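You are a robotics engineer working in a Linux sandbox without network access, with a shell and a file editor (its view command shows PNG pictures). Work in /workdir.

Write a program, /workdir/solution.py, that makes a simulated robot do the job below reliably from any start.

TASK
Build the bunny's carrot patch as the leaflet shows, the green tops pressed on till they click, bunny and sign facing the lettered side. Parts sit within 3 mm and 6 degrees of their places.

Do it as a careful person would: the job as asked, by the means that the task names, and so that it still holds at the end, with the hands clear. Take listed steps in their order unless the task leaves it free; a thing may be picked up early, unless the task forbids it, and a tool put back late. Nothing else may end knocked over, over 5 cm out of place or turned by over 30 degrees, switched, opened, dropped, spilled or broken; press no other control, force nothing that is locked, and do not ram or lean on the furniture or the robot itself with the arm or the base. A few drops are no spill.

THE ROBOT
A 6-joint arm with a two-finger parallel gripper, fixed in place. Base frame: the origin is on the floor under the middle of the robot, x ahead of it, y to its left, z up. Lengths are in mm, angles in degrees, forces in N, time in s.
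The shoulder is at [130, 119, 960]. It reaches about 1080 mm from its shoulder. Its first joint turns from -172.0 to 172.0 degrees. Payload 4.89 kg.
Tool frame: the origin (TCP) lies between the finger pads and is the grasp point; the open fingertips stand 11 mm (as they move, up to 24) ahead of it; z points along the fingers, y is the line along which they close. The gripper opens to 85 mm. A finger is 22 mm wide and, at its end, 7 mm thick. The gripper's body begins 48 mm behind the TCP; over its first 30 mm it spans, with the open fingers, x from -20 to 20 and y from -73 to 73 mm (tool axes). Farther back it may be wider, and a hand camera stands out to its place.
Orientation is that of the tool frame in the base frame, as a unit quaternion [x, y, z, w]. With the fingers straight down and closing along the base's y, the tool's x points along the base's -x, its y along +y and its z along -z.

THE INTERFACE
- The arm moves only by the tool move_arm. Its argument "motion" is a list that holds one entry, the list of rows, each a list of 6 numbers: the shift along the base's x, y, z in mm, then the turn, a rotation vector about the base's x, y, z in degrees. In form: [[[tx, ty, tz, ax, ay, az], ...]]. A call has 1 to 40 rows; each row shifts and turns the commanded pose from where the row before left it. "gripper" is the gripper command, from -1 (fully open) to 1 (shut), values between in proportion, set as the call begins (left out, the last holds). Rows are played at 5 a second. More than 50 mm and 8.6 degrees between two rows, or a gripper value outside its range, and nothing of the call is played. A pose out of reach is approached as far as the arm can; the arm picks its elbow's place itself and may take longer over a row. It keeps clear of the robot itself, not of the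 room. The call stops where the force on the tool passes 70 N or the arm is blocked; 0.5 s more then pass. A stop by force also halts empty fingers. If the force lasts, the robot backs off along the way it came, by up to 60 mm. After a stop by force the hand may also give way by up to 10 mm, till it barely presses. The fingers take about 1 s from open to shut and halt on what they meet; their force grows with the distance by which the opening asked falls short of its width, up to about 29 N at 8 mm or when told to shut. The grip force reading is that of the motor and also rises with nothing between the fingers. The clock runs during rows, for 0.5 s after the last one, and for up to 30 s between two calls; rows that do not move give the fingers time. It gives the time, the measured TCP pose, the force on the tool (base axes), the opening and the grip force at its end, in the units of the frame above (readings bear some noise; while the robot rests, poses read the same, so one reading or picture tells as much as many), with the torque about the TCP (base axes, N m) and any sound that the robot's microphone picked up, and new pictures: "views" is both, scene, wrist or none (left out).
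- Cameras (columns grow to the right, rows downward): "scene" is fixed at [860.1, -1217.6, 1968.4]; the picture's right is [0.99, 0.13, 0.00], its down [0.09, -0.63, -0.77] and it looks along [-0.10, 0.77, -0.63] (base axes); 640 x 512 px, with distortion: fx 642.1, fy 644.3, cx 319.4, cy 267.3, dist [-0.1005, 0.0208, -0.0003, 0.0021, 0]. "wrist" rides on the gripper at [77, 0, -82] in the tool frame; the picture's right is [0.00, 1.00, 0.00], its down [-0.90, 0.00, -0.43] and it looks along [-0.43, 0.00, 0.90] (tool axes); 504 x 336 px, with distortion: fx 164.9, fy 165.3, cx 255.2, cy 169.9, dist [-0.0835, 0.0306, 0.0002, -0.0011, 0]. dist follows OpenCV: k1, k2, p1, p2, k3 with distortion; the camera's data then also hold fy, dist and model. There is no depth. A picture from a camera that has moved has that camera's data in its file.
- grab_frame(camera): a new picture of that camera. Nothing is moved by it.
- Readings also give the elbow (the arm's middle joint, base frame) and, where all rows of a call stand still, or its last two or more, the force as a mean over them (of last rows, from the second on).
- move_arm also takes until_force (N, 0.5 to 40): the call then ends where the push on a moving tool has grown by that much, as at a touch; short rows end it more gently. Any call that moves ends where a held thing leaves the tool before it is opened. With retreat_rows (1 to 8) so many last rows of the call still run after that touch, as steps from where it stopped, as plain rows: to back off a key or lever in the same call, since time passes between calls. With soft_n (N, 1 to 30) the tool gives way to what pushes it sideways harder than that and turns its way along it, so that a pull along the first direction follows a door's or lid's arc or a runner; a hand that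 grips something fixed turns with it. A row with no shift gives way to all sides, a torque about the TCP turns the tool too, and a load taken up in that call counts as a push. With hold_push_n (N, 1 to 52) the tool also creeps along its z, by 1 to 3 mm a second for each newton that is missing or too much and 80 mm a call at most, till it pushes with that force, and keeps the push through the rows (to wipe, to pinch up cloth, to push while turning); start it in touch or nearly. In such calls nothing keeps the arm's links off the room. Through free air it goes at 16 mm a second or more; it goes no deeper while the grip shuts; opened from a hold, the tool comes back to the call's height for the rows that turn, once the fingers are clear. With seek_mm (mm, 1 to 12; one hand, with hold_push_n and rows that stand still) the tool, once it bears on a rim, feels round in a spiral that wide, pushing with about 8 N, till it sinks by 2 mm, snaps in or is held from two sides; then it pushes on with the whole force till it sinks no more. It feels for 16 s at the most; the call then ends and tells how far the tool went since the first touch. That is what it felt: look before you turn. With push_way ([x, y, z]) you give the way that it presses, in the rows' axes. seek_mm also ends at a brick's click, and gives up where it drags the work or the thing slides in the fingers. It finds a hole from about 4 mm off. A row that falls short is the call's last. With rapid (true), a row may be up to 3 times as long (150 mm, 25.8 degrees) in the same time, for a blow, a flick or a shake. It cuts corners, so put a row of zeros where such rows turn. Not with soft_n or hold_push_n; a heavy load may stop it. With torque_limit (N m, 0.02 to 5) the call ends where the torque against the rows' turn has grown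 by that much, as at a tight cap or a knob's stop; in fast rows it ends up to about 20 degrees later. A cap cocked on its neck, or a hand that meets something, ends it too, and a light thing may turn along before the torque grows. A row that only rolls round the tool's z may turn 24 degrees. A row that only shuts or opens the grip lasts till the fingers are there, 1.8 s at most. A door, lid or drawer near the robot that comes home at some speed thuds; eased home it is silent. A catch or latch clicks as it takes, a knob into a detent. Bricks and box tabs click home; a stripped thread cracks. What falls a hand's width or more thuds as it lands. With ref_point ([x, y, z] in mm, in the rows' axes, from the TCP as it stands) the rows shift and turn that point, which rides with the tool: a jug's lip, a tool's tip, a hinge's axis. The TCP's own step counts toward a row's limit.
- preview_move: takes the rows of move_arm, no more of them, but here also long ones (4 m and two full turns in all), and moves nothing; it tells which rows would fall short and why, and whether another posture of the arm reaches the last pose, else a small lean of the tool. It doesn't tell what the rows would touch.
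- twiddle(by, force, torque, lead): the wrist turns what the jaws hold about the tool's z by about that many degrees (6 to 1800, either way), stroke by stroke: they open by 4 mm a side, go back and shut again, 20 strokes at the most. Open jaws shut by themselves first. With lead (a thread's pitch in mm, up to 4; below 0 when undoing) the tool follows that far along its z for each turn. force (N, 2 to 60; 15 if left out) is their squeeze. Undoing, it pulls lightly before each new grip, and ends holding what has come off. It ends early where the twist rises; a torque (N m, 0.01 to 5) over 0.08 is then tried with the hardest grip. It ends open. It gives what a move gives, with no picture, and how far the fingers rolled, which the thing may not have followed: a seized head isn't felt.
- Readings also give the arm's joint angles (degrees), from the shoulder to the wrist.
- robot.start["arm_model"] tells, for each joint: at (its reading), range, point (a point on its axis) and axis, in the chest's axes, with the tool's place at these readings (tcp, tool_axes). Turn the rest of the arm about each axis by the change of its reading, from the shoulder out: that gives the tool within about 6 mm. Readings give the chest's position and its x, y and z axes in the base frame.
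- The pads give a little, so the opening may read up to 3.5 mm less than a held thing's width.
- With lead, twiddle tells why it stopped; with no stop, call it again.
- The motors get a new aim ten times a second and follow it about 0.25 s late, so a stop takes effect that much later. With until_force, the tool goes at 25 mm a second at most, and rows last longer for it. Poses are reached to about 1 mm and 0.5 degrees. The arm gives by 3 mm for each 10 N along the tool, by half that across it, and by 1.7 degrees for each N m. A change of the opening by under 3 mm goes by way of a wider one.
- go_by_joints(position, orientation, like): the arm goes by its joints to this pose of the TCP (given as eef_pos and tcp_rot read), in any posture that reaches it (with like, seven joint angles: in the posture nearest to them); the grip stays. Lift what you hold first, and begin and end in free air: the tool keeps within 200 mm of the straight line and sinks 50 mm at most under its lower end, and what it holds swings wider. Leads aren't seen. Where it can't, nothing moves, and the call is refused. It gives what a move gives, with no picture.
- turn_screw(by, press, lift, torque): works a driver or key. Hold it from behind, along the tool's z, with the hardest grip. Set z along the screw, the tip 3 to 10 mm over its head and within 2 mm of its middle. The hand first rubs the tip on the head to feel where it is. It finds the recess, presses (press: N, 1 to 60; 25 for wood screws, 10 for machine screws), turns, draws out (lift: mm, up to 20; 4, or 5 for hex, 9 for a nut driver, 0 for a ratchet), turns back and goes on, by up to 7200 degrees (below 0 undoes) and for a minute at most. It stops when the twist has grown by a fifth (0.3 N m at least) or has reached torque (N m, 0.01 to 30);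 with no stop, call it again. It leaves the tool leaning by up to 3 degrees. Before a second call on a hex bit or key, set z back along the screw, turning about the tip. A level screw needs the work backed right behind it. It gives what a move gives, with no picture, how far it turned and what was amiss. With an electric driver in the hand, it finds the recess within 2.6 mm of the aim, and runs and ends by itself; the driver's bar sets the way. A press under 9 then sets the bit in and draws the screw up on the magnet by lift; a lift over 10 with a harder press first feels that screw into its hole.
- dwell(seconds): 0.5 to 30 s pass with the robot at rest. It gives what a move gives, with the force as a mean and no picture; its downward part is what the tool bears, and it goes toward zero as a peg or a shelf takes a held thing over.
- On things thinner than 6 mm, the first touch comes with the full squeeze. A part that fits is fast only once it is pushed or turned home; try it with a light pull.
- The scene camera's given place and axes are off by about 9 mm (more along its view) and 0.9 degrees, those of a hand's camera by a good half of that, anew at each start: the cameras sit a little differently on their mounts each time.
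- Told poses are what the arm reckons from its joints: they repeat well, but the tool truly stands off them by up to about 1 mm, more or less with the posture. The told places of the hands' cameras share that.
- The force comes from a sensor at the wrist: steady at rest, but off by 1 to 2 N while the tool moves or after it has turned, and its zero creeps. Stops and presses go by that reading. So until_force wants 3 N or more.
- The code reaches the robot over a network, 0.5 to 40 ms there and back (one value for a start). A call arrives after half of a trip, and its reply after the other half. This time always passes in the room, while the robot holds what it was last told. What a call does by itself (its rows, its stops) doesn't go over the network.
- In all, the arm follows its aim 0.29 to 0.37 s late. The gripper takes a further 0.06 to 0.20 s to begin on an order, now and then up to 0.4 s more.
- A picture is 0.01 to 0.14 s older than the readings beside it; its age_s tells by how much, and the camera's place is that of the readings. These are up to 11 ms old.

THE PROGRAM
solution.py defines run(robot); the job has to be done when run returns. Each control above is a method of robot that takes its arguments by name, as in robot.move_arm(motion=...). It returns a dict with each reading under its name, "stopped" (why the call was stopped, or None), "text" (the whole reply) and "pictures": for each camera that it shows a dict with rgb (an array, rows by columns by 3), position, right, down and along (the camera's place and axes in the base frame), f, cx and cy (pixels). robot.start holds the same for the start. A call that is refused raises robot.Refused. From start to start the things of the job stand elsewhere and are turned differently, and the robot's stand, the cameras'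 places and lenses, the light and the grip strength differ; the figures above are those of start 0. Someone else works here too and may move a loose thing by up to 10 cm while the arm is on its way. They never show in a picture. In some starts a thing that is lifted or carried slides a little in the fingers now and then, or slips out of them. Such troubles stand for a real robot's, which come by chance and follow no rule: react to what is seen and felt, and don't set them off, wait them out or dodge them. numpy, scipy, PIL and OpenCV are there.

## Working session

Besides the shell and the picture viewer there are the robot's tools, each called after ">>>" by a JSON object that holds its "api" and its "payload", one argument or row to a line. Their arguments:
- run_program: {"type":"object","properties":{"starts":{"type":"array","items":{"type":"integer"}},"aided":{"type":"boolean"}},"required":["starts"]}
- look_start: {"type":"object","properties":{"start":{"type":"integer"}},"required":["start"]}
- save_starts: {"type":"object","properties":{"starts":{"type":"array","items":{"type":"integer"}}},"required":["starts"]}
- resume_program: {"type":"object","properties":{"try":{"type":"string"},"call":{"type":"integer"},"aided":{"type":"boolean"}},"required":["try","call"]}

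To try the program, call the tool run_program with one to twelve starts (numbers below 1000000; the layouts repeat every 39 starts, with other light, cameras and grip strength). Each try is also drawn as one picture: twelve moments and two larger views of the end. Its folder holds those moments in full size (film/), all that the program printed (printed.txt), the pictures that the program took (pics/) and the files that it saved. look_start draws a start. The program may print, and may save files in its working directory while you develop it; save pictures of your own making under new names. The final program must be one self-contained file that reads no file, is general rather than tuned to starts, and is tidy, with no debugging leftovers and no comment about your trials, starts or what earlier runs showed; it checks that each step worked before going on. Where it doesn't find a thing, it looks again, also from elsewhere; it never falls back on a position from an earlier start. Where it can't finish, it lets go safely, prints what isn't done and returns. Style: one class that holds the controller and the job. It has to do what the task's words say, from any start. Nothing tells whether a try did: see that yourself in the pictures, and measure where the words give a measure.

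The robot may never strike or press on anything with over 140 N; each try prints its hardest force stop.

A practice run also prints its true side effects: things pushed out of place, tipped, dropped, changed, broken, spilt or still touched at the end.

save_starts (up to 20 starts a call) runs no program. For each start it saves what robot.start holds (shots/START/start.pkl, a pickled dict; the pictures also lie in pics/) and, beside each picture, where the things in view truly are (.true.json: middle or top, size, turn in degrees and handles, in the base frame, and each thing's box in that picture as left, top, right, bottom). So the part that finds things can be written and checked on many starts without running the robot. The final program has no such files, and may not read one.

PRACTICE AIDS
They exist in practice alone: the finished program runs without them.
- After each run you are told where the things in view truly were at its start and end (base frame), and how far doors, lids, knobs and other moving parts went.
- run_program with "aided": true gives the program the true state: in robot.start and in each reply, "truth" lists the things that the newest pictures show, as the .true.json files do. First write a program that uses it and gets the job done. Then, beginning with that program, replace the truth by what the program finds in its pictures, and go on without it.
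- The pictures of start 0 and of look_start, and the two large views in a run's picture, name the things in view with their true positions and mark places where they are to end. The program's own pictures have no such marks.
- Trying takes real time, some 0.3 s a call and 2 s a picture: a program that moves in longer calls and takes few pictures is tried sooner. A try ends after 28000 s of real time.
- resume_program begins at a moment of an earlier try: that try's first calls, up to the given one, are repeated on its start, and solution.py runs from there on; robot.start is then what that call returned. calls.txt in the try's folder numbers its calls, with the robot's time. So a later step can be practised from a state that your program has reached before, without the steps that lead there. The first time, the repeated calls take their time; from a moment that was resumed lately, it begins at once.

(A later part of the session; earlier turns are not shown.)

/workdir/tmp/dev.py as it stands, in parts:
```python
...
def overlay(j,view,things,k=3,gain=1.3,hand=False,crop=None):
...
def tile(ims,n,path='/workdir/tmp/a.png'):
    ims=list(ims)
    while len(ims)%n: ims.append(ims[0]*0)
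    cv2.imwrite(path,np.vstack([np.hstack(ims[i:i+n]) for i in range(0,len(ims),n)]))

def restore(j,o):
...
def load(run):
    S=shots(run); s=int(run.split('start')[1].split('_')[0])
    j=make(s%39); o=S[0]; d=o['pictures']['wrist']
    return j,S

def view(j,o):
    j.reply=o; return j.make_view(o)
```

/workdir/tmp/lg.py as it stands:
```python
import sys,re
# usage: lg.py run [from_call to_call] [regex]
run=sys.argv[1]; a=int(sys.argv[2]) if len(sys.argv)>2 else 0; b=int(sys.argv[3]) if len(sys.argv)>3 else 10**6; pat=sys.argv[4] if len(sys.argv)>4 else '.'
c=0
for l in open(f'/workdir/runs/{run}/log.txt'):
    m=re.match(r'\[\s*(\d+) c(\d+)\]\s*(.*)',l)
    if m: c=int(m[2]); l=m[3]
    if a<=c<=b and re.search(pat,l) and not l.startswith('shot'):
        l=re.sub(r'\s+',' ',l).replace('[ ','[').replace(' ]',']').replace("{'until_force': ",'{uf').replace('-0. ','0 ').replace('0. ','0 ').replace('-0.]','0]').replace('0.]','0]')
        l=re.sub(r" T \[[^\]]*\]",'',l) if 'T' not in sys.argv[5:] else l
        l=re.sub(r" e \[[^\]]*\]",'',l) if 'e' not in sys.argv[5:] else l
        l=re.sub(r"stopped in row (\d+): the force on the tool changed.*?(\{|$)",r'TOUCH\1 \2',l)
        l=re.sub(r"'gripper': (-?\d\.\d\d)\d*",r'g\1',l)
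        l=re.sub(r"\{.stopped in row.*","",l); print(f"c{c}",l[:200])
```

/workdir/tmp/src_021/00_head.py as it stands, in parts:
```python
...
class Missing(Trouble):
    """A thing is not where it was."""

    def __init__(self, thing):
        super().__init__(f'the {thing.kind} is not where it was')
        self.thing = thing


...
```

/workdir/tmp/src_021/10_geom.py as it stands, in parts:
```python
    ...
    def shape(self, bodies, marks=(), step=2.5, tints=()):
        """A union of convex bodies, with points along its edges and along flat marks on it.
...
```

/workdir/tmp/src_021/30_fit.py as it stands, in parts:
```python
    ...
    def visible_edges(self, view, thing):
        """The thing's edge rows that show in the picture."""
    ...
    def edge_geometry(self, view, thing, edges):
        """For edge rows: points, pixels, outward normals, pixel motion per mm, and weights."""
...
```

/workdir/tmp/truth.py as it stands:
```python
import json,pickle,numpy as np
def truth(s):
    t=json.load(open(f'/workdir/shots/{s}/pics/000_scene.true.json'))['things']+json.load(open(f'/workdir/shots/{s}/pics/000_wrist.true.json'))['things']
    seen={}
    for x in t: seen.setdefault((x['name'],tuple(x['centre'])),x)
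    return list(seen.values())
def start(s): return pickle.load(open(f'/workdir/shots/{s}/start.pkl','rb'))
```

>>> {"api": "run_program", "payload": {
  "starts": [40,43,45,48,50,52,55,60],
  "aided": true
}}

```text
start 40: the program ran to its end; ended at 565 s after 277 calls; force stops 0; side effects: none; picture: runs/021_start40/film.png
truly, at the start (base frame, mm): garden bed middle [617.0, -446.0, 783.0], turned -96.0 degrees; short picket fence middle [418.0, -121.0, 772.0], turned -86.0 degrees; short picket fence middle [468.0, -118.0, 772.0], turned -86.0 degrees; long picket fence middle [517.0, -115.0, 772.0], turned -86.0 degrees; long picket fence middle [567.0, -112.0, 772.0], turned -86.0 degrees; wooden carrot middle [408.0, -473.0, 781.0], turned -45.0 degrees; wooden carrot middle [409.0, -543.0, 781.0], turned -98.0 degrees; wooden carrot middle [505.0, -863.0, 781.0], turned 39.0 degrees; wooden bunny middle [723.0, -727.0, 805.0], turned 155.0 degrees; carrot sign middle [631.0, -680.0, 811.0], turned -90.0 degrees; carrot top middle [491.0, -664.0, 787.0], turned -90.0 degrees; carrot top middle [491.0, -726.0, 787.0], turned -90.0 degrees; carrot top middle [491.0, -788.0, 787.0], turned -90.0 degrees
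truly, at the end (base frame, mm): garden bed middle [617.0, -447.0, 783.0], turned -96.0 degrees; short picket fence middle [627.0, -347.0, 796.0], turned -6.0 degrees; short picket fence middle [606.0, -547.0, 796.0], turned -6.0 degrees; long picket fence middle [683.0, -454.0, 796.0], turned -96.0 degrees; long picket fence middle [551.0, -441.0, 796.0], turned -96.0 degrees; wooden carrot middle [593.0, -445.0, 789.0], turned -126.0 degrees; wooden carrot middle [598.0, -394.0, 789.0], turned -28.0 degrees; wooden carrot middle [588.0, -495.0, 789.0], turned 139.0 degrees; wooden bunny middle [638.0, -492.0, 813.0], turned -96.0 degrees; carrot sign middle [648.0, -409.0, 813.0], turned -96.0 degrees; carrot top middle [597.0, -395.0, 845.0], turned -167.0 degrees; carrot top middle [593.0, -446.0, 845.0], turned -42.0 degrees; carrot top middle [589.0, -495.0, 845.0], turned 12.0 degrees; leaflet middle [835.0, -445.0, 873.0], turned -90.0 degrees; parts holder middle [561.0, -725.0, 756.0], turned -90.0 degrees
The carrot patch is built.
+++xo++++xo+

start 43: the program ran to its end; ended at 624 s after 293 calls; force stops 0; side effects: none; picture: runs/021_start43/film.png
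truly, at the start (base frame, mm): garden bed middle [536.0, -298.0, 783.0], turned -24.0 degrees; short picket fence middle [454.0, -26.0, 772.0], turned -99.0 degrees; short picket fence middle [504.0, -33.0, 772.0], turned -99.0 degrees; long picket fence middle [553.0, -41.0, 772.0], turned -99.0 degrees; long picket fence middle [603.0, -49.0, 772.0], turned -99.0 degrees; wooden carrot middle [567.0, -748.0, 781.0], turned -33.0 degrees; wooden carrot middle [774.0, -589.0, 781.0], turned -56.0 degrees; wooden carrot middle [457.0, -780.0, 781.0], turned 147.0 degrees; wooden bunny middle [417.0, -443.0, 805.0], turned 179.0 degrees; carrot sign middle [631.0, -580.0, 811.0], turned -90.0 degrees; carrot top middle [491.0, -564.0, 787.0], turned -90.0 degrees; carrot top middle [491.0, -626.0, 787.0], turned -90.0 degrees; carrot top middle [491.0, -688.0, 787.0], turned -90.0 degrees; parts holder middle [561.0, -625.0, 756.0], turned -90.0 degrees
truly, at the end (base frame, mm): garden bed middle [536.0, -298.0, 783.0], turned -24.0 degrees; short picket fence middle [445.0, -257.0, 796.0], turned -114.0 degrees; short picket fence middle [627.0, -337.0, 796.0], turned -114.0 degrees; long picket fence middle [563.0, -237.0, 796.0], turned -24.0 degrees; long picket fence middle [510.0, -358.0, 796.0], turned -24.0 degrees; wooden carrot middle [571.0, -339.0, 789.0], turned 78.0 degrees; wooden carrot middle [526.0, -319.0, 789.0], turned 40.0 degrees; wooden carrot middle [481.0, -299.0, 789.0], turned -177.0 degrees; wooden bunny middle [585.0, -291.0, 813.0], turned -24.0 degrees; carrot sign middle [508.0, -257.0, 813.0], turned -24.0 degrees; carrot top middle [525.0, -319.0, 845.0], turned -168.0 degrees; carrot top middle [571.0, -340.0, 845.0], turned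 -96.0 degrees; carrot top middle [481.0, -300.0, 845.0], turned -96.0 degrees; leaflet middle [788.0, -295.0, 873.0], turned -90.0 degrees; parts holder middle [561.0, -625.0, 756.0], turned -90.0 degrees; fence holder middle [529.0, -37.0, 750.0], turned -99.0 degrees
The carrot patch is built.
+++++x++o+xb

start 45: the program ran to its end; ended at 687 s after 327 calls; force stops 0; side effects: none; picture: runs/021_start45/film.png
truly, at the start (base frame, mm): garden bed middle [616.0, -219.0, 783.0], turned -179.0 degrees; short picket fence middle [586.0, 66.0, 772.0], turned -107.0 degrees; short picket fence middle [634.0, 52.0, 772.0], turned -107.0 degrees; long picket fence middle [682.0, 37.0, 772.0], turned -107.0 degrees; long picket fence middle [729.0, 22.0, 772.0], turned -107.0 degrees; wooden carrot middle [749.0, -650.0, 781.0], turned -55.0 degrees; wooden carrot middle [728.0, -723.0, 781.0], turned -105.0 degrees; wooden carrot middle [537.0, -359.0, 781.0], turned 37.0 degrees; wooden bunny middle [502.0, -694.0, 805.0], turned 58.0 degrees; carrot sign middle [694.0, -462.0, 811.0], turned -117.0 degrees; carrot top middle [576.0, -385.0, 787.0], turned -117.0 degrees; carrot top middle [548.0, -440.0, 787.0], turned -117.0 degrees; carrot top middle [520.0, -496.0, 787.0], turned -117.0 degrees; parts holder middle [611.0, -471.0, 756.0], turned -117.0 degrees
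truly, at the end (base frame, mm): garden bed middle [616.0, -219.0, 783.0], turned -179.0 degrees; short picket fence middle [716.0, -218.0, 796.0], turned 91.0 degrees; short picket fence middle [516.0, -221.0, 796.0], turned 91.0 degrees; long picket fence middle [618.0, -285.0, 796.0], turned -179.0 degrees; long picket fence middle [615.0, -153.0, 796.0], turned 1.0 degrees; wooden carrot middle [616.0, -195.0, 789.0], turned -54.0 degrees; wooden carrot middle [566.0, -195.0, 789.0], turned -74.0 degrees; wooden carrot middle [667.0, -194.0, 789.0], turned -7.0 degrees; wooden bunny middle [575.0, -245.0, 813.0], turned -179.0 degrees; carrot sign middle [658.0, -244.0, 813.0], turned -179.0 degrees; carrot top middle [666.0, -195.0, 845.0], turned -107.0 degrees; carrot top middle [615.0, -195.0, 845.0], turned 180.0 degrees; carrot top middle [565.0, -196.0, 845.0], turned -107.0 degrees; parts holder middle [611.0, -471.0, 756.0], turned -117.0 degrees; leaflet middle [912.0, -344.0, 873.0], turned -85.0 degrees; fence holder middle [658.0, 44.0, 750.0], turned -107.0 degrees
The carrot patch is built.
o+++b++o++o+

start 48: the program ran to its end; ended at 672 s after 313 calls; force stops 0; side effects: none; picture: runs/021_start48/film.png
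truly, at the start (base frame, mm): garden bed middle [447.0, -388.0, 783.0], turned 141.0 degrees; short picket fence middle [417.0, -132.0, 772.0], turned -67.0 degrees; short picket fence middle [463.0, -113.0, 772.0], turned -67.0 degrees; long picket fence middle [509.0, -94.0, 772.0], turned -67.0 degrees; long picket fence middle [555.0, -74.0, 772.0], turned -67.0 degrees; wooden carrot middle [713.0, -677.0, 781.0], turned -128.0 degrees; wooden carrot middle [471.0, -815.0, 781.0], turned 41.0 degrees; wooden carrot middle [299.0, -573.0, 781.0], turned -18.0 degrees; wooden bunny middle [415.0, -849.0, 805.0], turned -105.0 degrees; carrot sign middle [531.0, -630.0, 811.0], turned -90.0 degrees; carrot top middle [391.0, -614.0, 787.0], turned -90.0 degrees; carrot top middle [391.0, -676.0, 787.0], turned -90.0 degrees; carrot top middle [391.0, -738.0, 787.0], turned -90.0 degrees; leaflet middle [734.0, -405.0, 873.0], turned -90.0 degrees; fence holder middle [486.0, -103.0, 750.0], turned -67.0 degrees; parts holder middle [461.0, -675.0, 756.0], turned -90.0 degrees
truly, at the end (base frame, mm): garden bed middle [447.0, -388.0, 783.0], turned 141.0 degrees; short picket fence middle [526.0, -450.0, 796.0], turned -129.0 degrees; short picket fence middle [369.0, -326.0, 796.0], turned -129.0 degrees; long picket fence middle [406.0, -440.0, 796.0], turned -39.0 degrees; long picket fence middle [488.0, -337.0, 796.0], turned -39.0 degrees; wooden carrot middle [422.0, -338.0, 789.0], turned 125.0 degrees; wooden carrot middle [502.0, -401.0, 789.0], turned -12.0 degrees; wooden carrot middle [462.0, -369.0, 789.0], turned -29.0 degrees; wooden bunny middle [397.0, -382.0, 813.0], turned 141.0 degrees; carrot sign middle [463.0, -435.0, 813.0],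 turned 141.0 degrees; carrot top middle [462.0, -370.0, 845.0], turned -129.0 degrees; carrot top middle [422.0, -339.0, 845.0], turned -110.0 degrees; carrot top middle [503.0, -401.0, 845.0], turned -3.0 degrees; leaflet middle [734.0, -405.0, 873.0], turned -90.0 degrees; parts holder middle [461.0, -675.0, 756.0], turned -90.0 degrees; fence holder middle [486.0, -103.0, 750.0], turned -67.0 degrees
The carrot patch is built.
ob+++oo+++++

start 50: the program ran to its end; ended at 614 s after 308 calls; force stops 0; side effects: none; picture: runs/021_start50/film.png
truly, at the start (base frame, mm): garden bed middle [509.0, -395.0, 783.0], turned -93.0 degrees; short picket fence middle [386.0, -51.0, 772.0], turned -105.0 degrees; short picket fence middle [435.0, -64.0, 772.0], turned -105.0 degrees; long picket fence middle [483.0, -76.0, 772.0], turned -105.0 degrees; long picket fence middle [532.0, -89.0, 772.0], turned -105.0 degrees; wooden carrot middle [297.0, -385.0, 781.0], turned 171.0 degrees; wooden carrot middle [474.0, -801.0, 781.0], turned 152.0 degrees; wooden carrot middle [296.0, -659.0, 781.0], turned 47.0 degrees; wooden bunny middle [589.0, -572.0, 805.0], turned -127.0 degrees; carrot sign middle [521.0, -610.0, 811.0], turned -93.0 degrees; carrot top middle [382.0, -586.0, 787.0], turned -93.0 degrees; carrot top middle [378.0, -648.0, 787.0], turned -93.0 degrees; carrot top middle [375.0, -710.0, 787.0], turned -93.0 degrees; parts holder middle [448.0, -651.0, 756.0], turned -93.0 degrees
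truly, at the end (base frame, mm): garden bed middle [508.0, -395.0, 783.0], turned -93.0 degrees; short picket fence middle [512.0, -295.0, 796.0], turned -3.0 degrees; short picket fence middle [502.0, -495.0, 796.0], turned -3.0 degrees; long picket fence middle [574.0, -398.0, 796.0], turned -93.0 degrees; long picket fence middle [441.0, -391.0, 796.0], turned -93.0 degrees; wooden carrot middle [486.0, -343.0, 789.0], turned -117.0 degrees; wooden carrot middle [481.0, -443.0, 789.0], turned -91.0 degrees; wooden carrot middle [483.0, -394.0, 789.0], turned -16.0 degrees; wooden bunny middle [532.0, -438.0, 813.0], turned -93.0 degrees; carrot sign middle [535.0, -354.0, 813.0], turned -93.0 degrees; carrot top middle [480.0, -443.0, 845.0], turned -165.0 degrees; carrot top middle [484.0, -395.0, 845.0], turned -57.0 degrees; carrot top middle [486.0, -344.0, 845.0], turned -57.0 degrees; leaflet middle [727.0, -368.0, 873.0], turned -90.0 degrees; parts holder middle [448.0, -651.0, 756.0], turned -93.0 degrees
The carrot patch is built.
++o++b+++ox+

start 52: the program ran to its end; ended at 820 s after 396 calls; force stops 0; side effects: none; picture: runs/021_start52/film.png
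truly, at the start (base frame, mm): garden bed middle [514.0, -266.0, 783.0], turned -109.0 degrees; short picket fence middle [469.0, -5.0, 772.0], turned -91.0 degrees; short picket fence middle [519.0, -6.0, 772.0], turned -91.0 degrees; long picket fence middle [569.0, -7.0, 772.0], turned -91.0 degrees; long picket fence middle [619.0, -8.0, 772.0], turned -91.0 degrees; wooden carrot middle [786.0, -580.0, 781.0], turned 56.0 degrees; wooden carrot middle [389.0, -627.0, 781.0], turned 63.0 degrees; wooden carrot middle [542.0, -447.0, 781.0], turned -158.0 degrees; wooden bunny middle [725.0, -706.0, 805.0], turned -116.0 degrees; carrot sign middle [610.0, -545.0, 811.0], turned -93.0 degrees; carrot top middle [471.0, -522.0, 787.0], turned -93.0 degrees; carrot top middle [468.0, -584.0, 787.0], turned -93.0 degrees; carrot top middle [465.0, -646.0, 787.0], turned -93.0 degrees
truly, at the end (base frame, mm): garden bed middle [513.0, -266.0, 783.0], turned -109.0 degrees; short picket fence middle [546.0, -171.0, 796.0], turned -19.0 degrees; short picket fence middle [480.0, -360.0, 796.0], turned -19.0 degrees; long picket fence middle [576.0, -287.0, 796.0], turned -109.0 degrees; long picket fence middle [451.0, -244.0, 796.0], turned 71.0 degrees; wooden carrot middle [474.0, -306.0, 789.0], turned 79.0 degrees; wooden carrot middle [506.0, -211.0, 789.0], turned 110.0 degrees; wooden carrot middle [491.0, -258.0, 789.0], turned 107.0 degrees; wooden bunny middle [524.0, -313.0, 813.0], turned -109.0 degrees; carrot sign middle [552.0, -234.0, 813.0], turned -109.0 degrees; carrot top middle [475.0, -306.0, 845.0], turned -1.0 degrees; carrot top middle [492.0, -258.0, 845.0], turned -2.0 degrees; carrot top middle [507.0, -212.0, 845.0], turned -55.0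 degrees; leaflet middle [779.0, -324.0, 873.0], turned -93.0 degrees; parts holder middle [538.0, -587.0, 756.0], turned -93.0 degrees; fence holder middle [544.0, -6.0, 750.0], turned -91.0 degrees
The carrot patch is built.
+x+++o+x++o+

start 55: the program ran to its end; ended at 671 s after 304 calls; force stops 0; side effects: none; picture: runs/021_start55/film.png
truly, at the start (base frame, mm): garden bed middle [551.0, -332.0, 783.0], turned -93.0 degrees; short picket fence middle [447.0, 36.0, 772.0], turned -87.0 degrees; short picket fence middle [496.0, 39.0, 772.0], turned -87.0 degrees; long picket fence middle [546.0, 42.0, 772.0], turned -87.0 degrees; long picket fence middle [596.0, 45.0, 772.0], turned -87.0 degrees; wooden carrot middle [658.0, -166.0, 781.0], turned 161.0 degrees; wooden carrot middle [411.0, -370.0, 781.0], turned -84.0 degrees; wooden carrot middle [702.0, -475.0, 781.0], turned -158.0 degrees; wooden bunny middle [691.0, -385.0, 805.0], turned -164.0 degrees; carrot sign middle [598.0, -578.0, 811.0], turned -104.0 degrees; carrot top middle [466.0, -529.0, 787.0], turned -104.0 degrees; carrot top middle [451.0, -589.0, 787.0], turned -104.0 degrees; carrot top middle [436.0, -649.0, 787.0], turned -104.0 degrees; fence holder middle [521.0, 41.0, 750.0], turned -87.0 degrees
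truly, at the end (base frame, mm): garden bed middle [551.0, -332.0, 783.0], turned -93.0 degrees; short picket fence middle [557.0, -233.0, 796.0], turned -3.0 degrees; short picket fence middle [546.0, -433.0, 796.0], turned -3.0 degrees; long picket fence middle [618.0, -336.0, 796.0], turned -93.0 degrees; long picket fence middle [485.0, -330.0, 796.0], turned -93.0 degrees; wooden carrot middle [525.0, -380.0, 789.0], turned 47.0 degrees; wooden carrot middle [528.0, -331.0, 789.0], turned -167.0 degrees; wooden carrot middle [530.0, -281.0, 789.0], turned -146.0 degrees; wooden bunny middle [575.0, -376.0, 813.0], turned -93.0 degrees; carrot sign middle [579.0, -292.0, 813.0], turned -93.0 degrees; carrot top middle [525.0, -381.0, 845.0], turned -74.0 degrees; carrot top middle [530.0, -282.0, 845.0], turned -93.0 degrees; carrot top middle [528.0, -332.0, 845.0], turned -58.0 degrees; leaflet middle [835.0, -295.0, 873.0], turned -90.0 degrees; parts holder middle [519.0, -605.0, 756.0], turned -104.0 degrees
The carrot patch is built.
bo++++oo++++

start 60: the program ran to its end; ended at 594 s after 300 calls; force stops 0; side effects: none; picture: runs/021_start60/film.png
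truly, at the start (base frame, mm): garden bed middle [594.0, -285.0, 783.0], turned 92.0 degrees; short picket fence middle [612.0, 7.0, 772.0], turned -66.0 degrees; short picket fence middle [658.0, 27.0, 772.0], turned -66.0 degrees; long picket fence middle [704.0, 48.0, 772.0], turned -66.0 degrees; long picket fence middle [750.0, 68.0, 772.0], turned -66.0 degrees; wooden carrot middle [532.0, -464.0, 781.0], turned -163.0 degrees; wooden carrot middle [903.0, -578.0, 781.0], turned 69.0 degrees; wooden carrot middle [816.0, -518.0, 781.0], turned 22.0 degrees; wooden bunny middle [733.0, -372.0, 805.0], turned 88.0 degrees; carrot sign middle [731.0, -530.0, 811.0], turned -90.0 degrees; carrot top middle [591.0, -514.0, 787.0], turned -90.0 degrees; carrot top middle [591.0, -576.0, 787.0], turned -90.0 degrees; carrot top middle [591.0, -638.0, 787.0], turned -90.0 degrees; fence holder middle [681.0, 37.0, 750.0], turned -66.0 degrees
truly, at the end (base frame, mm): garden bed middle [594.0, -285.0, 783.0], turned 92.0 degrees; short picket fence middle [597.0, -385.0, 796.0], turned 2.0 degrees; short picket fence middle [590.0, -185.0, 796.0], turned 2.0 degrees; long picket fence middle [528.0, -287.0, 796.0], turned -88.0 degrees; long picket fence middle [660.0, -283.0, 796.0], turned -88.0 degrees; wooden carrot middle [619.0, -334.0, 789.0], turned -100.0 degrees; wooden carrot middle [616.0, -235.0, 789.0], turned 11.0 degrees; wooden carrot middle [618.0, -284.0, 789.0], turned -66.0 degrees; wooden bunny middle [566.0, -243.0, 813.0], turned 92.0 degrees; carrot sign middle [569.0, -328.0, 813.0], turned 92.0 degrees; carrot top middle [617.0, -235.0, 845.0], turned 20.0 degrees; carrot top middle [619.0, -284.0, 845.0], turned 20.0 degrees; carrot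 top middle [619.0, -335.0, 845.0], turned -52.0 degrees; parts holder middle [661.0, -575.0, 756.0], turned -90.0 degrees; leaflet middle [935.0, -257.0, 873.0], turned -90.0 degrees
The carrot patch is built.
xb+++++++xo+
```

```bash
cd /workdir; for r in runs/021_*; do echo "== $r"; grep -E "INJECT|TROUBLE|FOUND|DROP|> locate|> find_again" $r/log.txt | sed -n '7,$p' | sed -E 's/^\[ *[0-9]+ (c[0-9]+)\] +/\1 /' | cut -c1-70 | tr '\n' ';' | sed 's/is not where it was//g; s/! TROUBLE the/!/g; s/> find_again/fa/g'; echo; done
```

```text
== runs/021_start40
c81 INJECT MOVED rack 15 -10;c100 INJECT MOVED bunny 8 0;c193 INJECT MOVED bed 30 18;c196 ! bed ;c196 fa bed;c204 > locate bed;c221 INJECT MOVED tray 8 0;c241 ! rack ;c241 fa rack;c249 > locate rack;
== runs/021_start43
c119 INJECT MOVED bed 15 11;c129 ! bed ;c129 fa bed;c137 > locate bed;c180 INJECT MOVED tray 30 -16;c183 ! tray ;c183 fa tray;c191 > locate tray;c225 INJECT MOVED rack 70 0;c245 ! rack ;c245 fa rack;c253 > locate rack;c261 INJECT MOVED bed 8 3;c265 ! bed ;c265 fa bed;c273 > locate bed;
== runs/021_start45
c27 INJECT MOVED rack 100 0;c30 ! rack ;c30 fa rack;c38 > locate rack;c125 INJECT MOVED bed 15 0;c168 INJECT MOVED carrot 8 0;c219 INJECT MOVED tray 15 -23;c222 ! tray ;c222 fa tray;c230 > locate tray;
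== runs/021_start48
c27 INJECT MOVED rack 70 4;c30 ! rack ;c30 fa rack;c38 > locate rack;c64 INJECT MOVED bed 8 0;c136 INJECT MOVED carrot 8 0;c155 INJECT MOVED carrot 15 -7;c158 ! carrot ;c158 fa carrot;c172 FOUND carrot None [ 299. -573.] z 741-823 vs [-0.1  0.1  1. ] yaw;
== runs/021_start50
c65 INJECT MOVED rack 50 -20;c68 ! rack ;c68 fa rack;c76 > locate rack;c144 INJECT MOVED bed 15 -10;c146 ! bed ;c146 fa bed;c154 > locate bed;c224 INJECT MOVED tray 15 -17;c227 ! tray ;c227 fa tray;c235 > locate tray;c252 INJECT MOVED bed 15 0;c255 ! bed ;c255 fa bed;c263 > locate bed;
== runs/021_start52
c47 INJECT MOVED carrot 30 6;c111 ! carrot ;c111 fa carrot;c125 FOUND carrot None [ 787. -580.] z 740-822 vs [ 0.9  0.2 -0.4] yaw;c144 INJECT MOVED carrot 100 0;c147 ! carrot ;c147 fa carrot;c161 FOUND carrot None [ 389. -626.] z 740-822 vs [ 0.4  0.8 -0.4] yaw;c217 INJECT MOVED rack 50 23;c263 DROP carrot [775.1, 5.2, 965.5] None 39 {} t 519.5;c263 ! carrot ;c263 fa carrot;c264 ! arm stopped on its way: stopped in row 2: the held ;c264 fa carrot;c278 FOUND carrot None [720. 293.] z 740-766 vs [-0.5  1.2  0.2] yaw 1;c281 ! rack ;c281 fa rack;c289 > locate rack;c340 INJECT MOVED tray 50 0;c343 ! tray ;c343 fa tray;c351 > locate tray;
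== runs/021_start55
c35 INJECT MOVED bed 30 -13;c37 ! bed ;c37 fa bed;c45 > locate bed;c55 INJECT MOVED rack 70 -25;c58 ! rack ;c58 fa rack;c66 > locate rack;c157 INJECT MOVED carrot 50 17;c160 ! carrot ;c160 fa carrot;c174 FOUND carrot None [ 412. -371.] z 740-822 vs [ 0.8 -1.  -0.4] yaw;c191 INJECT MOVED carrot 100 19;c194 ! carrot ;c194 fa carrot;c208 FOUND carrot None [ 659. -166.] z 740-822 vs [ 1.2 -0.3 -0.4] yaw;
== runs/021_start60
c27 INJECT MOVED bunny 50 0;c37 ! bunny ;c37 fa bunny;c51 FOUND bunny None [ 733. -372.] z 740-871 vs [-0.  -0.   0.2] yaw -;c71 INJECT MOVED bed 15 0;c215 INJECT MOVED bed 15 -15;c225 ! bed ;c225 fa bed;c233 > locate bed;c244 INJECT MOVED tray 30 0;c247 ! tray ;c247 fa tray;c255 > locate tray;
```

```bash
cd /workdir; python3 tmp/lg.py 021_start52 238 280 'move|DROP|TROUBLE|held|FOUND|>|watch' | cut -c1-260
```

```text
c238 move t483 3 -> [470.8, -309.3, 853.0] err [-0.3 0 0 0 -0.2 0] F [0.0, -0.3, -1.1] w 26.1 21.9 
c239 held carrot 90 d [-0.1 0.2 -0.1 0.2 0.1 0] before vs [2. -0.8 -0.9] yaw 32.8 tilt 0.2/4 after vs [1.9 -0.8 -1.] yaw 32.8 tilt 0.2/4
c240 move t484 2 -> [470.5, -310.4, 840.0] err [-0.2 -0.2 0.1 -0.2 0 0] F [0.2, 0.1, 0.1] w 26.1 22.3 
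c241 move t486 21 {uf4} -> [470.8, -310.4, 833.2] err [0.1 -0.2 32.3 -0.2 0 0] F [-0.1, 0.1, 0.6] w 26.1 21.8 TOUCH6 
c242 move t487 3 -> [470.6, -310.1, 853.1] err [-0.1 0.1 0.2 -0.2 0 0] F [-0.1, 0.4, -0.7] w 26.1 22.3 
c243 held carrot 91 d [-0.1 0.2 -0.1 0.1 0 0] before vs [1.7 -0.6 -1.9] yaw 32.8 tilt 0.2/4 after vs [1.7 -0.7 -2.] yaw 32.8 tilt 0.3/4
c244 move t489 2 -> [471.7, -308.9, 840.5] err [-0.2 -0.8 0.5 0.2 -0.1 0.1] F [0.0, -0.3, -0.2] w 26.1 21.8 
c245 move t490 21 {uf4} -> [471.7, -308.9, 833.0] err [-0.2 -0.8 32. 0.2 -0.2 -0.1] F [-0.1, 0.0, 1.0] w 26.1 21.9 TOUCH6 
c246 move t492 4 -> [471.5, -308.6, 853.5] err [-0.4 -0.5 0.5 0.2 -0.1 0.1] F [0.0, 0.6, -0.3] w 26.1 21.9 
c247 held carrot 92 d [0 0.1 -0.1 0.1 0 0] before vs [1.7 -1. -1.6] yaw 32.9 tilt 0.3/4 after vs [1.6 -1. -1.7] yaw 32.9 tilt 0.2/4
c248 move t493 2 -> [472.0, -310.1, 840.6] err [0 -0.5 0.3 0.1 -0.1 -0.1] F [0.2, 0.7, -0.2] w 26.1 21.5 
c249 move t495 21 {uf4} -> [471.7, -310.1, 830.3] err [-0.3 -0.5 29. 0.1 -0.1 -0.1] F [0.2, -0.5, 0.1] w 26.1 22.0 TOUCH9 
c250 move t497 4 -> [471.7, -310.1, 853.8] err [-0.3 -0.5 0.5 0.2 0 0] F [-0.5, -0.3, -0.8] w 26.1 21.9 
c251 held carrot 93 d [0 0 0 0 0 0] before vs [0.8 -1.5 -1.4] yaw 32.9 tilt 0.2/4 after vs [0.8 -1.6 -1.4] yaw 32.9 tilt 0.2/4
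c252 move t498 2 -> [469.9, -308.9, 840.6] err [-0.3 -0.5 0.2 0.2 0 0.1] F [-0.5, -0.2, 0.0] w 26.1 21.8 
c253 move t500 21 {uf4} -> [470.0, -309.2, 833.2] err [-0.2 -0.8 31.8 0.2 0 0.1] F [0.3, -0.2, 0.8] w 26.1 21.0 TOUCH7 
c254 move t502 4 -> [469.8, -308.6, 853.4] err [-0.4 -0.2 0 0.2 0 0.1] F [0.4, -0.2, -0.5] w 26.1 21.7 
c255 held carrot 94 d [0 0 0 0 0 0] before vs [0.9 -1.1 -1.8] yaw 32.9 tilt 0.2/4 after vs [0.9 -1.1 -1.8] yaw 32.9 tilt 0.2/4
c256 move t503 2 -> [469.3, -312.2, 840.3] err [-0.3 -1.2 -0.1 0.1 -0.1 0] F [-0.1, 0.2, -0.4] w 26.1 21.5 
c257 move t505 21 {uf4} -> [470.0, -311.5, 833.1] err [0.4 -0.5 31.7 0.1 0 0] F [0.2, -0.6, 0.5] w 26.1 21.6 TOUCH6 
c258 move t506 4 -> [469.0, -310.7, 853.4] err [-0.6 0.3 0 0.2 0 0.1] F [0.4, 0.1, -0.8] w 26.1 21.5 
c259 held carrot 95 d [0 0.1 0 0 0 0] before vs [1.1 -1.2 -1.8] yaw 32.9 tilt 0.2/4 after vs [1.1 -1.2 -1.9] yaw 32.9 tilt 0.2/4
c260 move t508 2 -> [472.5, -306.9, 840.0] err [0.1 -0.3 -0.2 0.2 0 0.1] F [-0.1, -0.2, -0.3] w 26.1 21.4 
c261 move t509 21 {uf4} -> [471.7, -306.6, 833.5] err [-0.7 0 32.3 0.1 -0.1 -0.1] F [0.3, 0.0, 0.7] w 26.1 22.3 TOUCH6 
c262 move t511 3 -> [471.7, -306.2, 853.0] err [-0.7 0.4 -0.2 0 0 0] F [0.1, 0.2, -0.6] w 26.1 21.5 
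c262 > set_down
c263 DROP carrot [775.1, 5.2, 965.5] None 39 {} t 519.5
c263 ! TROUBLE the carrot is not where it was
c263 > find_again carrot
c264 move t520 28 -> [775.1, 5.1, 965.6] err [-14.4 -61.1 -71.3 -5.5 -59.1 -158.6] F [-2.6, 3.7, -7.1] w 0.0 12.6 stopped in row 2: the held thing left the tool; the commanded pose is now the measured one 
c264 ! TROUBLE the arm stopped on its way: stopped in row 2: the held thing left the tool; the commanded pose is now the measured one
c264 > find_again carrot
c265 move t526 28 -> [789.8, 66.1, 1037.0] err [0.3 -0.1 0.1 -0.1 -0.1 -0.1] F [0.2, -0.4, -1.1] w 0.0 11.8 
c267 move t530 16 -> [707.1, 2.9, 1036.6] err [0 0.4 -0.3 0 -0.2 0] F [-1.0, 2.9, -5.0] w 0.0 12.0 
c269 move t534 16 -> [784.5, -67.7, 1037.0] err [0.3 -0.1 0.1 0 0.2 0.1] F [-3.4, 5.6, -8.7] w 0.0 12.0 
c270 > best_fit carrot
c270 > best_fit carrot
c271 move t546 31 -> [734.0, 257.3, 922.6] err [0 -0.1 0 -0.1 0 0] F [0.5, -0.6, 0.2] w 0.0 12.1 
c273 move t549 14 -> [723.8, 257.8, 923.0] err [0.1 -0.7 0.4 0.1 -0.1 0.1] F [-0.8, 1.9, -3.5] w 0.0 11.7 
c275 move t553 16 -> [723.9, 247.1, 922.8] err [0.4 -0.2 0.2 0 0.2 -0.3] F [-3.0, 4.8, -7.6] w 0.0 11.8 
c277 move t557 14 -> [734.3, 247.9, 922.5] err [0.5 -0.1 -0.1 0 0.1 -0.2] F [-3.9, 6.1, -10.0] w 0.0 12.1 
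c278 > best_fit carrot
c278 > best_fit carrot
c278 > best_fit carrot
c278 FOUND carrot None [720 293.] z 740-766 vs [-0.5 1.2 0.2] yaw 11.0 tilt 85.1/85
c278 plan carrot [720 293.] -> bed 26 (26.4, array([-4., 8., 67.]), 57)
c278 > take carrot
c279 move t573 34 -> [741.2, 193.8, 921.3] err [0.2 0.2 0.4 0 -0.1 -0.1] F [-0.8, 0.3, -0.8] w 0.0 12.1 
c280 move t574 1 {g0.02} -> [741.2, 193.9, 921.3] err [0.2 0.3 0.4 0 -0.1 -0.1] F [-0.9, 0.1, -1.1] w 41.2 0.0 
```

```bash
cd /workdir; python3 tmp/lg.py 021_start52 215 238 'move|DROP|TROUBLE|held|FOUND|>|plan|hfit|fit' | cut -c1-220; cat tmp/ov3.py
```

```text
c215 move t445 1 {g0.19} -> [486.2, -258.1, 801.6] err [0.2 0 0.1 -0.1 -0.3 0] F [0.3, 0.1, -0.5] w 34.3 0.0 
c216 move t447 6 -> [472.4, -267.2, 840.3] err [0.3 -0.1 0.2 -0.1 -0.3 0] F [0.7, 0.1, -0.8] w 34.3 0.0 
c217 > check_seated carrot
c217 fit bed [82] sup 0.72 0.72 amt 357 d [-0.2 0.1 0.2 0 0 0] vs [-0.7 0.7 0.2] yaw -0.2 tilt 0.0/0
c217 fit carrot [82] sup 0.86 0.86 amt 103 d [-0.4 0.1 0 0 0 0] vs [-0.2 0.9 0.2] yaw 158.8 tilt 0.0/0
c217 > install carrot
c217 plan carrot [787. -580] -> bed 39 (26.4, array([-3., 6., 66.]), 32)
c217 > take carrot
c218 move t454 24 -> [761.8, -594.3, 924.1] err [-0.3 -0.1 -0.1 0 0.1 -0.1] F [0.0, 0.8, -0.9] w 34.3 0.1 
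c219 move t455 1 {g0.02} -> [761.8, -594.3, 924.2] err [-0.3 -0.1 0 0 0.1 -0.1] F [0.0, 0.5, -0.9] w 41.2 0.0 
c220 fit carrot [83] sup 0.68 0.69 amt 60 d [0.3 0.2 0 0 0 0] vs [0.7 0.4 -0.4] yaw 34.2 tilt 0.0/0
c221 move t457 5 -> [761.6, -594.1, 841.6] err [-0.4 -0.1 0.2 0 0.1 -0.1] F [-0.4, 0.3, -0.5] w 41.2 0.2 
c222 fit carrot [84] sup 0.70 0.69 amt 94 d [-0.5 0.3 0.1 0 0 0] vs [0.4 -0.1 -0.3] yaw 34.2 tilt 0.0/0
c223 move t460 11 {uf6} -> [781.2, -583.7, 805.5] err [0.3 -0.4 -0.4 0 0.1 -0.1] F [0.1, 0.1, 0.4] w 41.2 0.0 
c224 move t462 1 {'gripper': 1.0} -> [781.2, -583.7, 805.6] err [0.3 -0.4 -0.3 0 0.1 -0.1] F [0.0, 0.0, 0.4] w 26.1 21.7 
c225 > set_down
c226 move t467 23 -> [469.6, -310.3, 965.4] err [-0.7 -0.2 -0.1 0 0.3 0.1] F [0.0, 0.5, -0.4] w 26.1 21.4 
c227 hfit 0.30 0.65
c227 held carrot 86 MOVED d [0.9 -1.1 1.6 -1.9 -1.4 -1.1] before vs [1.3 0.2 -2.5] yaw 33.8 tilt 0.3/4 after vs [1.1 0 -1.] yaw 32.8 tilt 2.3/4
c227 fit bed [86] sup 0.67 0.68 amt 213 d [-0.2 -0.1 -0.1 0 0 0] vs [-0.7 0.9 0.1] yaw -0.2 tilt 0.0/0
c228 move t469 3 -> [470.5, -309.4, 964.4] err [-0.6 -0.5 0.2 0.1 0 0] F [0.0, 0.2, -0.2] w 26.1 21.8 
c229 hfit 0.71 0.71
c229 held carrot 87 d [-0.2 0.2 -0.1 0.2 0.2 0] before vs [1.6 -0.9 -1.2] yaw 32.8 tilt 0.1/4 after vs [1.6 -1. -1.2] yaw 32.8 tilt 0.2/4
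c229 fit bed [87] sup 0.68 0.68 amt 224 d [-0.1 0.2 -0.1 0 0 0] vs [-0.5 0.9 0] yaw -0.3 tilt 0.0/0
c230 move t474 6 {uf8} -> [471.1, -309.5, 852.5] err [-0.2 -0.6 -0.1 -0.2 0.1 0] F [0.0, -0.3, 0.3] w 26.1 21.5 
c231 hfit 0.61 0.63
c231 held carrot 88 d [-0.2 0.2 -0.2 0.2 0.2 0] before vs [1.2 -0.1 -1.1] yaw 32.8 tilt 0.2/4 after vs [1.1 -0.2 -1.3] yaw 32.8 tilt 0.5/4
c231 fit bed [88] sup 0.71 0.72 amt 385 d [0.3 0.1 0.1 0 0 0] vs [-0.5 0.6 0] yaw -0.3 tilt 0.0/0
c232 move t476 2 -> [471.3, -309.5, 840.1] err [0 -0.3 0.3 0 -0.1 0.1] F [0.2, 0.1, -0.2] w 26.1 21.8 
c233 move t477 21 {uf4} -> [471.1, -309.3, 833.2] err [-0.2 -0.1 32.4 0 -0.1 0.1] F [-0.1, 0.0, 0.1] w 26.1 22.0 TOUCH6 
c234 move t478 3 -> [470.5, -309.6, 852.8] err [-0.8 -0.4 0 0 -0.1 0.1] F [0.2, -0.1, -0.7] w 26.1 21.8 
c235 hfit 0.61 0.62
c235 held carrot 89 d [-0.2 0.3 -0.1 0.3 0.3 0] before vs [1.6 -0.1 -1.] yaw 32.8 tilt 0.2/4 after vs [1.6 -0.2 -1.1] yaw 32.8 tilt 0.4/4
c235 fit bed [89] sup 0.70 0.71 amt 383 d [0.1 -0.2 0.1 0 0 0.1] vs [-0.7 0.6 0.1] yaw -0.2 tilt 0.0/0
c236 move t480 2 -> [470.8, -309.8, 840.1] err [-0.3 -0.5 0.1 0 -0.2 0] F [-0.4, 0.3, -0.2] w 26.1 22.3 
c237 move t482 21 {uf4} -> [470.9, -309.7, 833.4] err [-0.2 -0.4 32.4 0 -0.2 0] F [0.2, -0.2, 0.9] w 26.1 21.7 TOUCH6 
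c238 move t483 3 -> [470.8, -309.3, 853.0] err [-0.3 0 0 0 -0.2 0] F [0.0, -0.3, -1.1] w 26.1 21.9 
from dev import *
# ov3.py run:shot:kind,kind ... : whole-picture overlay (state after that shot)
ims=[]; cache={}
for a in sys.argv[1:]:
    run,n,kinds=(a.split(':')+[''])[:3]; n=int(n)
    if run not in cache: cache[run]=load(run)
    j,S=cache[run]; restore(j,S[min(n+1,len(S)-1)]); v=view(j,S[n]); v.rgb=255*(v.rgb/255)**0.7
    ims.append(overlay(j,v,[t for t in j.things if any(k and k in t.kind for k in kinds.split(','))],k=2,gain=1.0))
tile(ims,min(len(ims),2))
```

```bash
cd /workdir; cat > tmp/t54.py <<'EOF'
from dev import *
j,S=load('021_start52'); ims=[]
for n in (85,86,88,89):
    restore(j,S[n+1]); v=view(j,S[n]); v.rgb=255*(v.rgb/255)**0.7
    ims.append(overlay(j,v,[j.held],k=8,gain=1,crop=(480,600)))
for n in (85,86,88,89):
    restore(j,S[n+1]); v=view(j,S[n]); v.rgb=255*(v.rgb/255)**0.7
    e=j.visible_edges(v,j.held); uv=j.edge_geometry(v,j.held,e)[1]; c=(uv.min(0)+uv.max(0))/2*8
    im=cv2.resize(np.clip(v.rgb[...,::-1],0,255).astype(np.uint8),None,fx=8,fy=8,interpolation=cv2.INTER_CUBIC)
    x0=int(c[0]-240); y0=int(np.clip(c[1]-300,0,im.shape[0]-600)); ims.append(cv2.rotate(im[y0:y0+600,x0:x0+480],cv2.ROTATE_180))
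tile(ims,4); print(j.held.in_hand, v.tool)
print([x for x in S[88]['truth'] if x['tilt']>2])
EOF
python3 tmp/t54.py
```

```text
[[  0.45  -0.74   0.5  -27.99]
 [ -0.86  -0.52   0.01  -0.43]
 [  0.25  -0.44  -0.86  58.79]
 [  0.     0.     0.     1.  ]] [[   0.47    0.84    0.28  470.5 ]
 [   0.73   -0.55    0.41 -309.6 ]
 [   0.5     0.01   -0.87  852.8 ]
 [   0.      0.      0.      1.  ]]
[{'name': 'wooden carrot', 'centre': [473.0, -305.0, 830.0], 'size': [27.0, 27.0, 82.0], 'yaw': 83.0, 'tilt': 4, 'foot_top_z': [788.0, 872.0]}]
```

View /workdir/tmp/a.png

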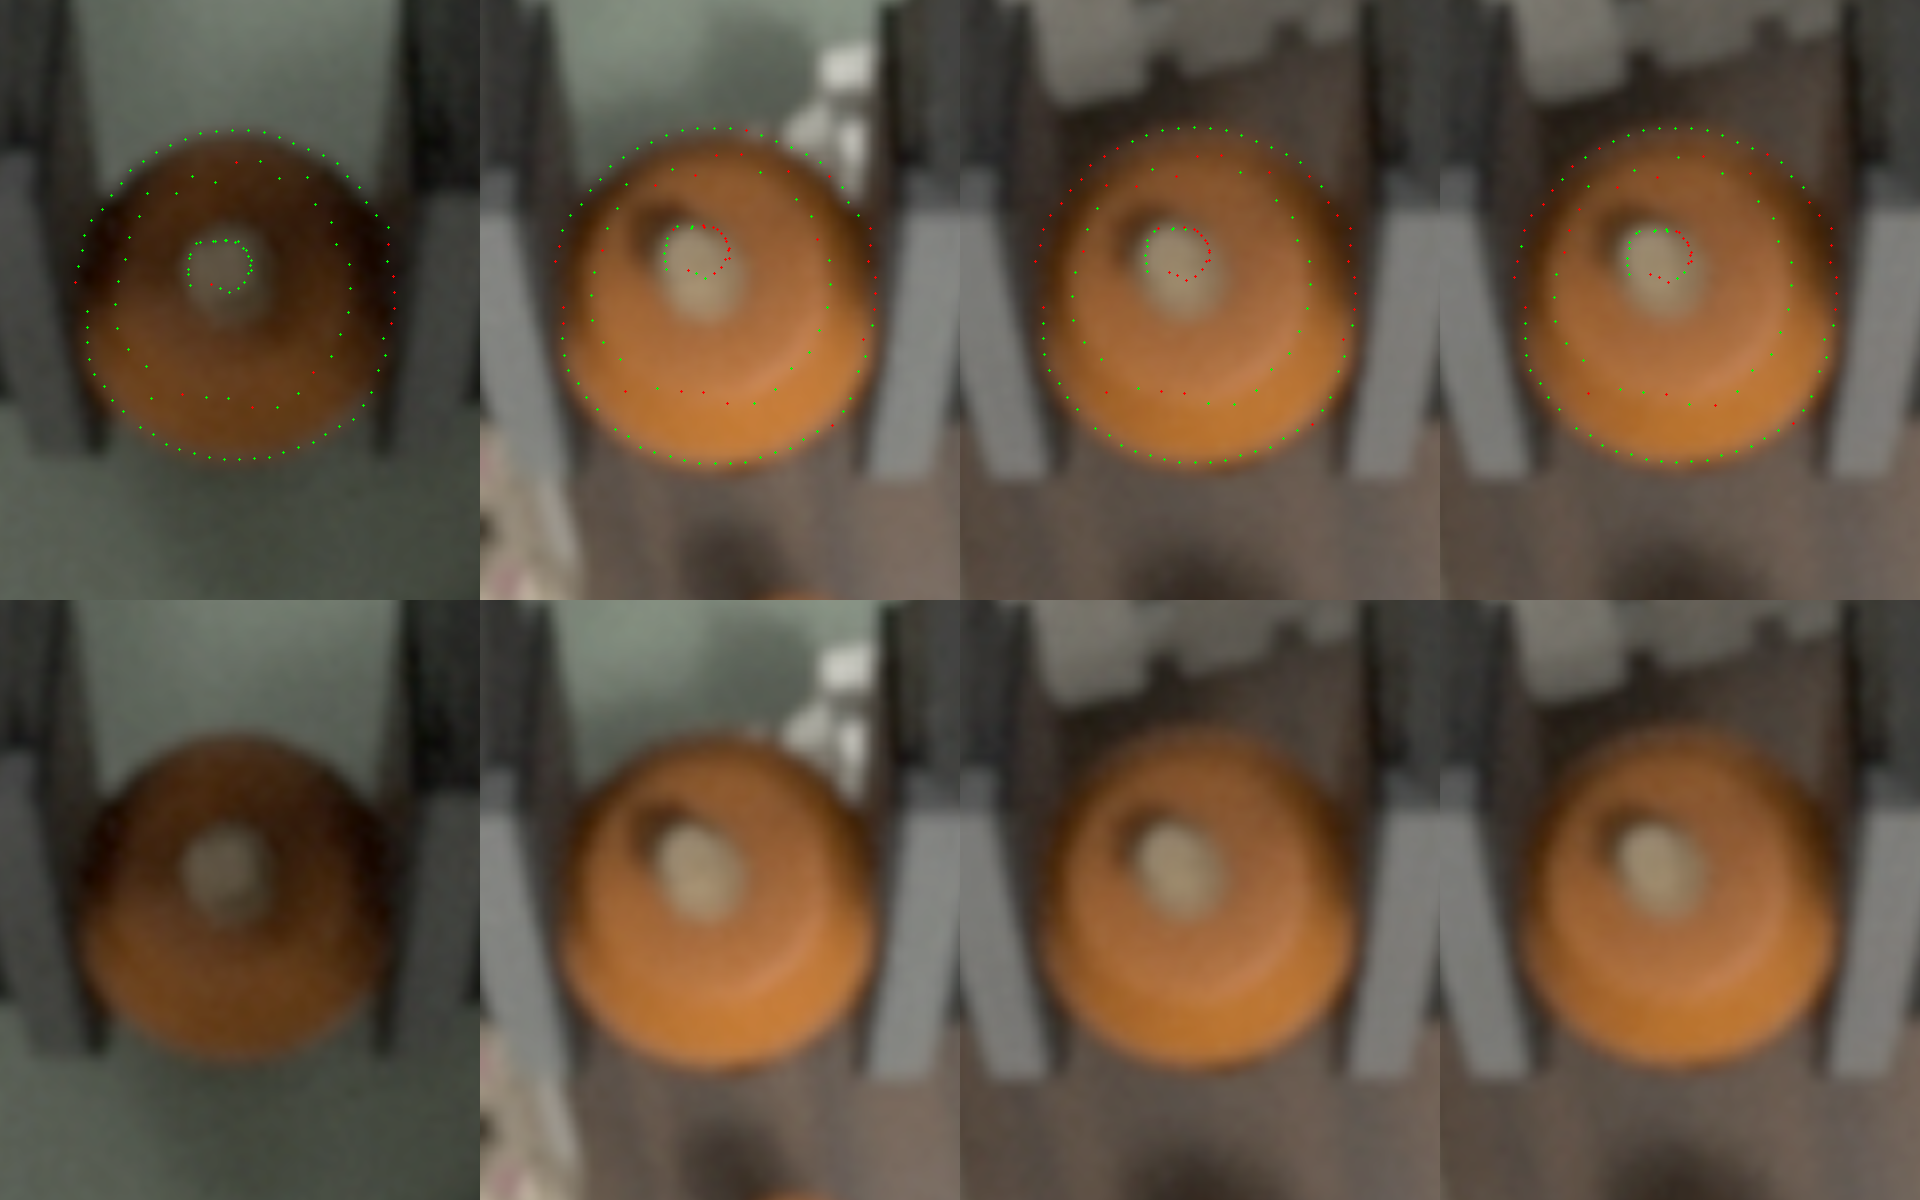

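```bash
cd /workdir; grep -h "left the tool" runs/0*/log.txt | grep -v TROUBLE | sed -E 's/^\[ *[0-9]+ //' | cut -c1-170 | head -30; echo; grep -c DROP runs/016*/log.txt runs/018*/log.txt runs/021*/log.txt | grep -v ':0'; grep -h "lower" runs/016*/log.txt runs/018*/log.txt runs/021*/log.txt | sed -E 's/.*lower //' | awk '{k=$1; if($2=="fence")k=$1" "$2; h=$NF; ok=(h<7)||(k=="top"&&h<5)||(k=="long fence"&&h<9); n[k]++; if(!ok)m[k]++} END{for(k in n)print k,n[k],m[k]}'
```

```text
c134]      move 10 {'until_force': 4} -> [474.6, -377.0, 892.1] err [-0.4 -0.4  0.3  0.2  0.   0.1] F [-0.1, 0.0, 0.1] T [0.01, -0.03, 0.01] w 0.0 27.5 stopped in row 10:
c172]      move 34  -> [590.6, -566.2, 968.5] err [  67.5 -171.2    0.9    1.8   -5.   176.1] F [1.6, 0.9, -0.5] T [-0.13, 0.18, -0.03] w 0.0 19.0 stopped in row 12: the 
<run_path>.Trouble: the arm stopped on its way: stopped in row 12: the held thing left the tool; the commanded pose is now the measured one
c35]      DROP long fence [435.0, -80.1, 948.1] stopped in row 10: the held thing left the tool; the commanded pose is now the measured one 16 {} t 73.5
c230]      DROP long fence [684.5, 73.2, 945.6] stopped in row 9: the held thing left the tool; the commanded pose is now the measured one 17 {} t 405.4
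c300]      DROP carrot [577.7, -429.0, 971.5] stopped in row 18: the held thing left the tool; the commanded pose is now the measured one 21 {} t 719.9
c147]      DROP carrot [446.5, -489.4, 950.5] stopped in row 13: the held thing left the tool; the commanded pose is now the measured one 17 {} t 290.1
c36]      DROP long fence [570.7, -13.0, 946.6] stopped in row 9: the held thing left the tool; the commanded pose is now the measured one 16 {} t 79.4
c459]      DROP carrot [425.4, -424.8, 845.4] stopped in row 4: the held thing left the tool; the commanded pose is now the measured one 7 {'until_force': 8} t 1174.0
c657]      DROP carrot [529.1, -815.8, 976.0] stopped in row 11: the held thing left the tool; the commanded pose is now the measured one 21 {} t 1729.3
c825]      DROP long fence [755.0, -157.0, 856.9] stopped in row 3: the held thing left the tool; the commanded pose is now the measured one 7 {'until_force': 8} t 2100.2
c36]      DROP long fence [540.8, -89.6, 950.1] stopped in row 10: the held thing left the tool; the commanded pose is now the measured one 16 {} t 81.2
c36]      DROP long fence [681.9, 35.9, 939.4] stopped in row 9: the held thing left the tool; the commanded pose is now the measured one 11 {} t 79.4
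c364]      DROP top [668.3, -343.0, 933.0] stopped in row 17: the held thing left the tool; the commanded pose is now the measured one 17 {} t 793.9
c145]      DROP carrot [739.0, -599.2, 953.0] stopped in row 10: the held thing left the tool; the commanded pose is now the measured one 18 {} t 298.1
c72]      DROP short fence [533.9, -173.2, 952.3] stopped in row 14: the held thing left the tool; the commanded pose is now the measured one 16 {} t 138.6
c532]        DROP carrot [751.8, -707.5, 790.7] stopped in row 4: the held thing left the tool; the commanded pose is now the measured one 19 {} t 1725.8
c729]        DROP top [496.9, -376.0, 849.2] stopped in row 13: the held thing left the tool; the commanded pose is now the measured one 13 {'until_force': 8} t 2286.5
c187]      DROP carrot [606.2, -500.9, 962.6] stopped in row 16: the held thing left the tool; the commanded pose is now the measured one 25 {} t 420.3
c252]      DROP carrot [576.2, -475.3, 931.5] stopped in row 10: the held thing left the tool; the commanded pose is now the measured one 18 {} t 609.1
c161]      DROP bunny [627.9, -468.9, 1000.9] stopped in row 11: the held thing left the tool; the commanded pose is now the measured one 27 {} t 331.4
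c36]      DROP long fence [474.3, -137.9, 950.5] stopped in row 13: the held thing left the tool; the commanded pose is now the measured one 16 {} t 81.6
c170]      DROP bunny [643.6, -516.3, 999.7] stopped in row 12: the held thing left the tool; the commanded pose is now the measured one 24 {} t 328.4
c36]      DROP long fence [589.5, -26.2, 938.3] stopped in row 9: the held thing left the tool; the commanded pose is now the measured one 23 {} t 77.5
c629]      DROP long fence [515.3, -210.7, 958.1] stopped in row 2: the held thing left the tool; the commanded pose is now the measured one 7 {'until_force': 8} t 1726.8
c652]      DROP long fence [536.5, -220.3, 984.4] stopped in row 24: the held thing left the tool; the commanded pose is now the measured one 27 {} t 1802.9
c418]      DROP top [531.1, -478.7, 910.5] stopped in row 8: the held thing left the tool; the commanded pose is now the measured one 31 {} t 1145.8
c264]      move t520 28  -> [775.1, 5.1, 965.6] err [ -14.4  -61.1  -71.3   -5.5  -59.1 -158.6] F [-2.6, 3.7, -7.1] T [-1.63, -0.04, 0.08] w 0.0 12.6 stopped in row 2: th

runs/016_start13/log.txt:1
runs/018_start33/log.txt:1
runs/021_start52/log.txt:1
carrot 112 18
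long fence 65 1
short fence 62 
top 93 
bunny 34 3
sign 32 1
```

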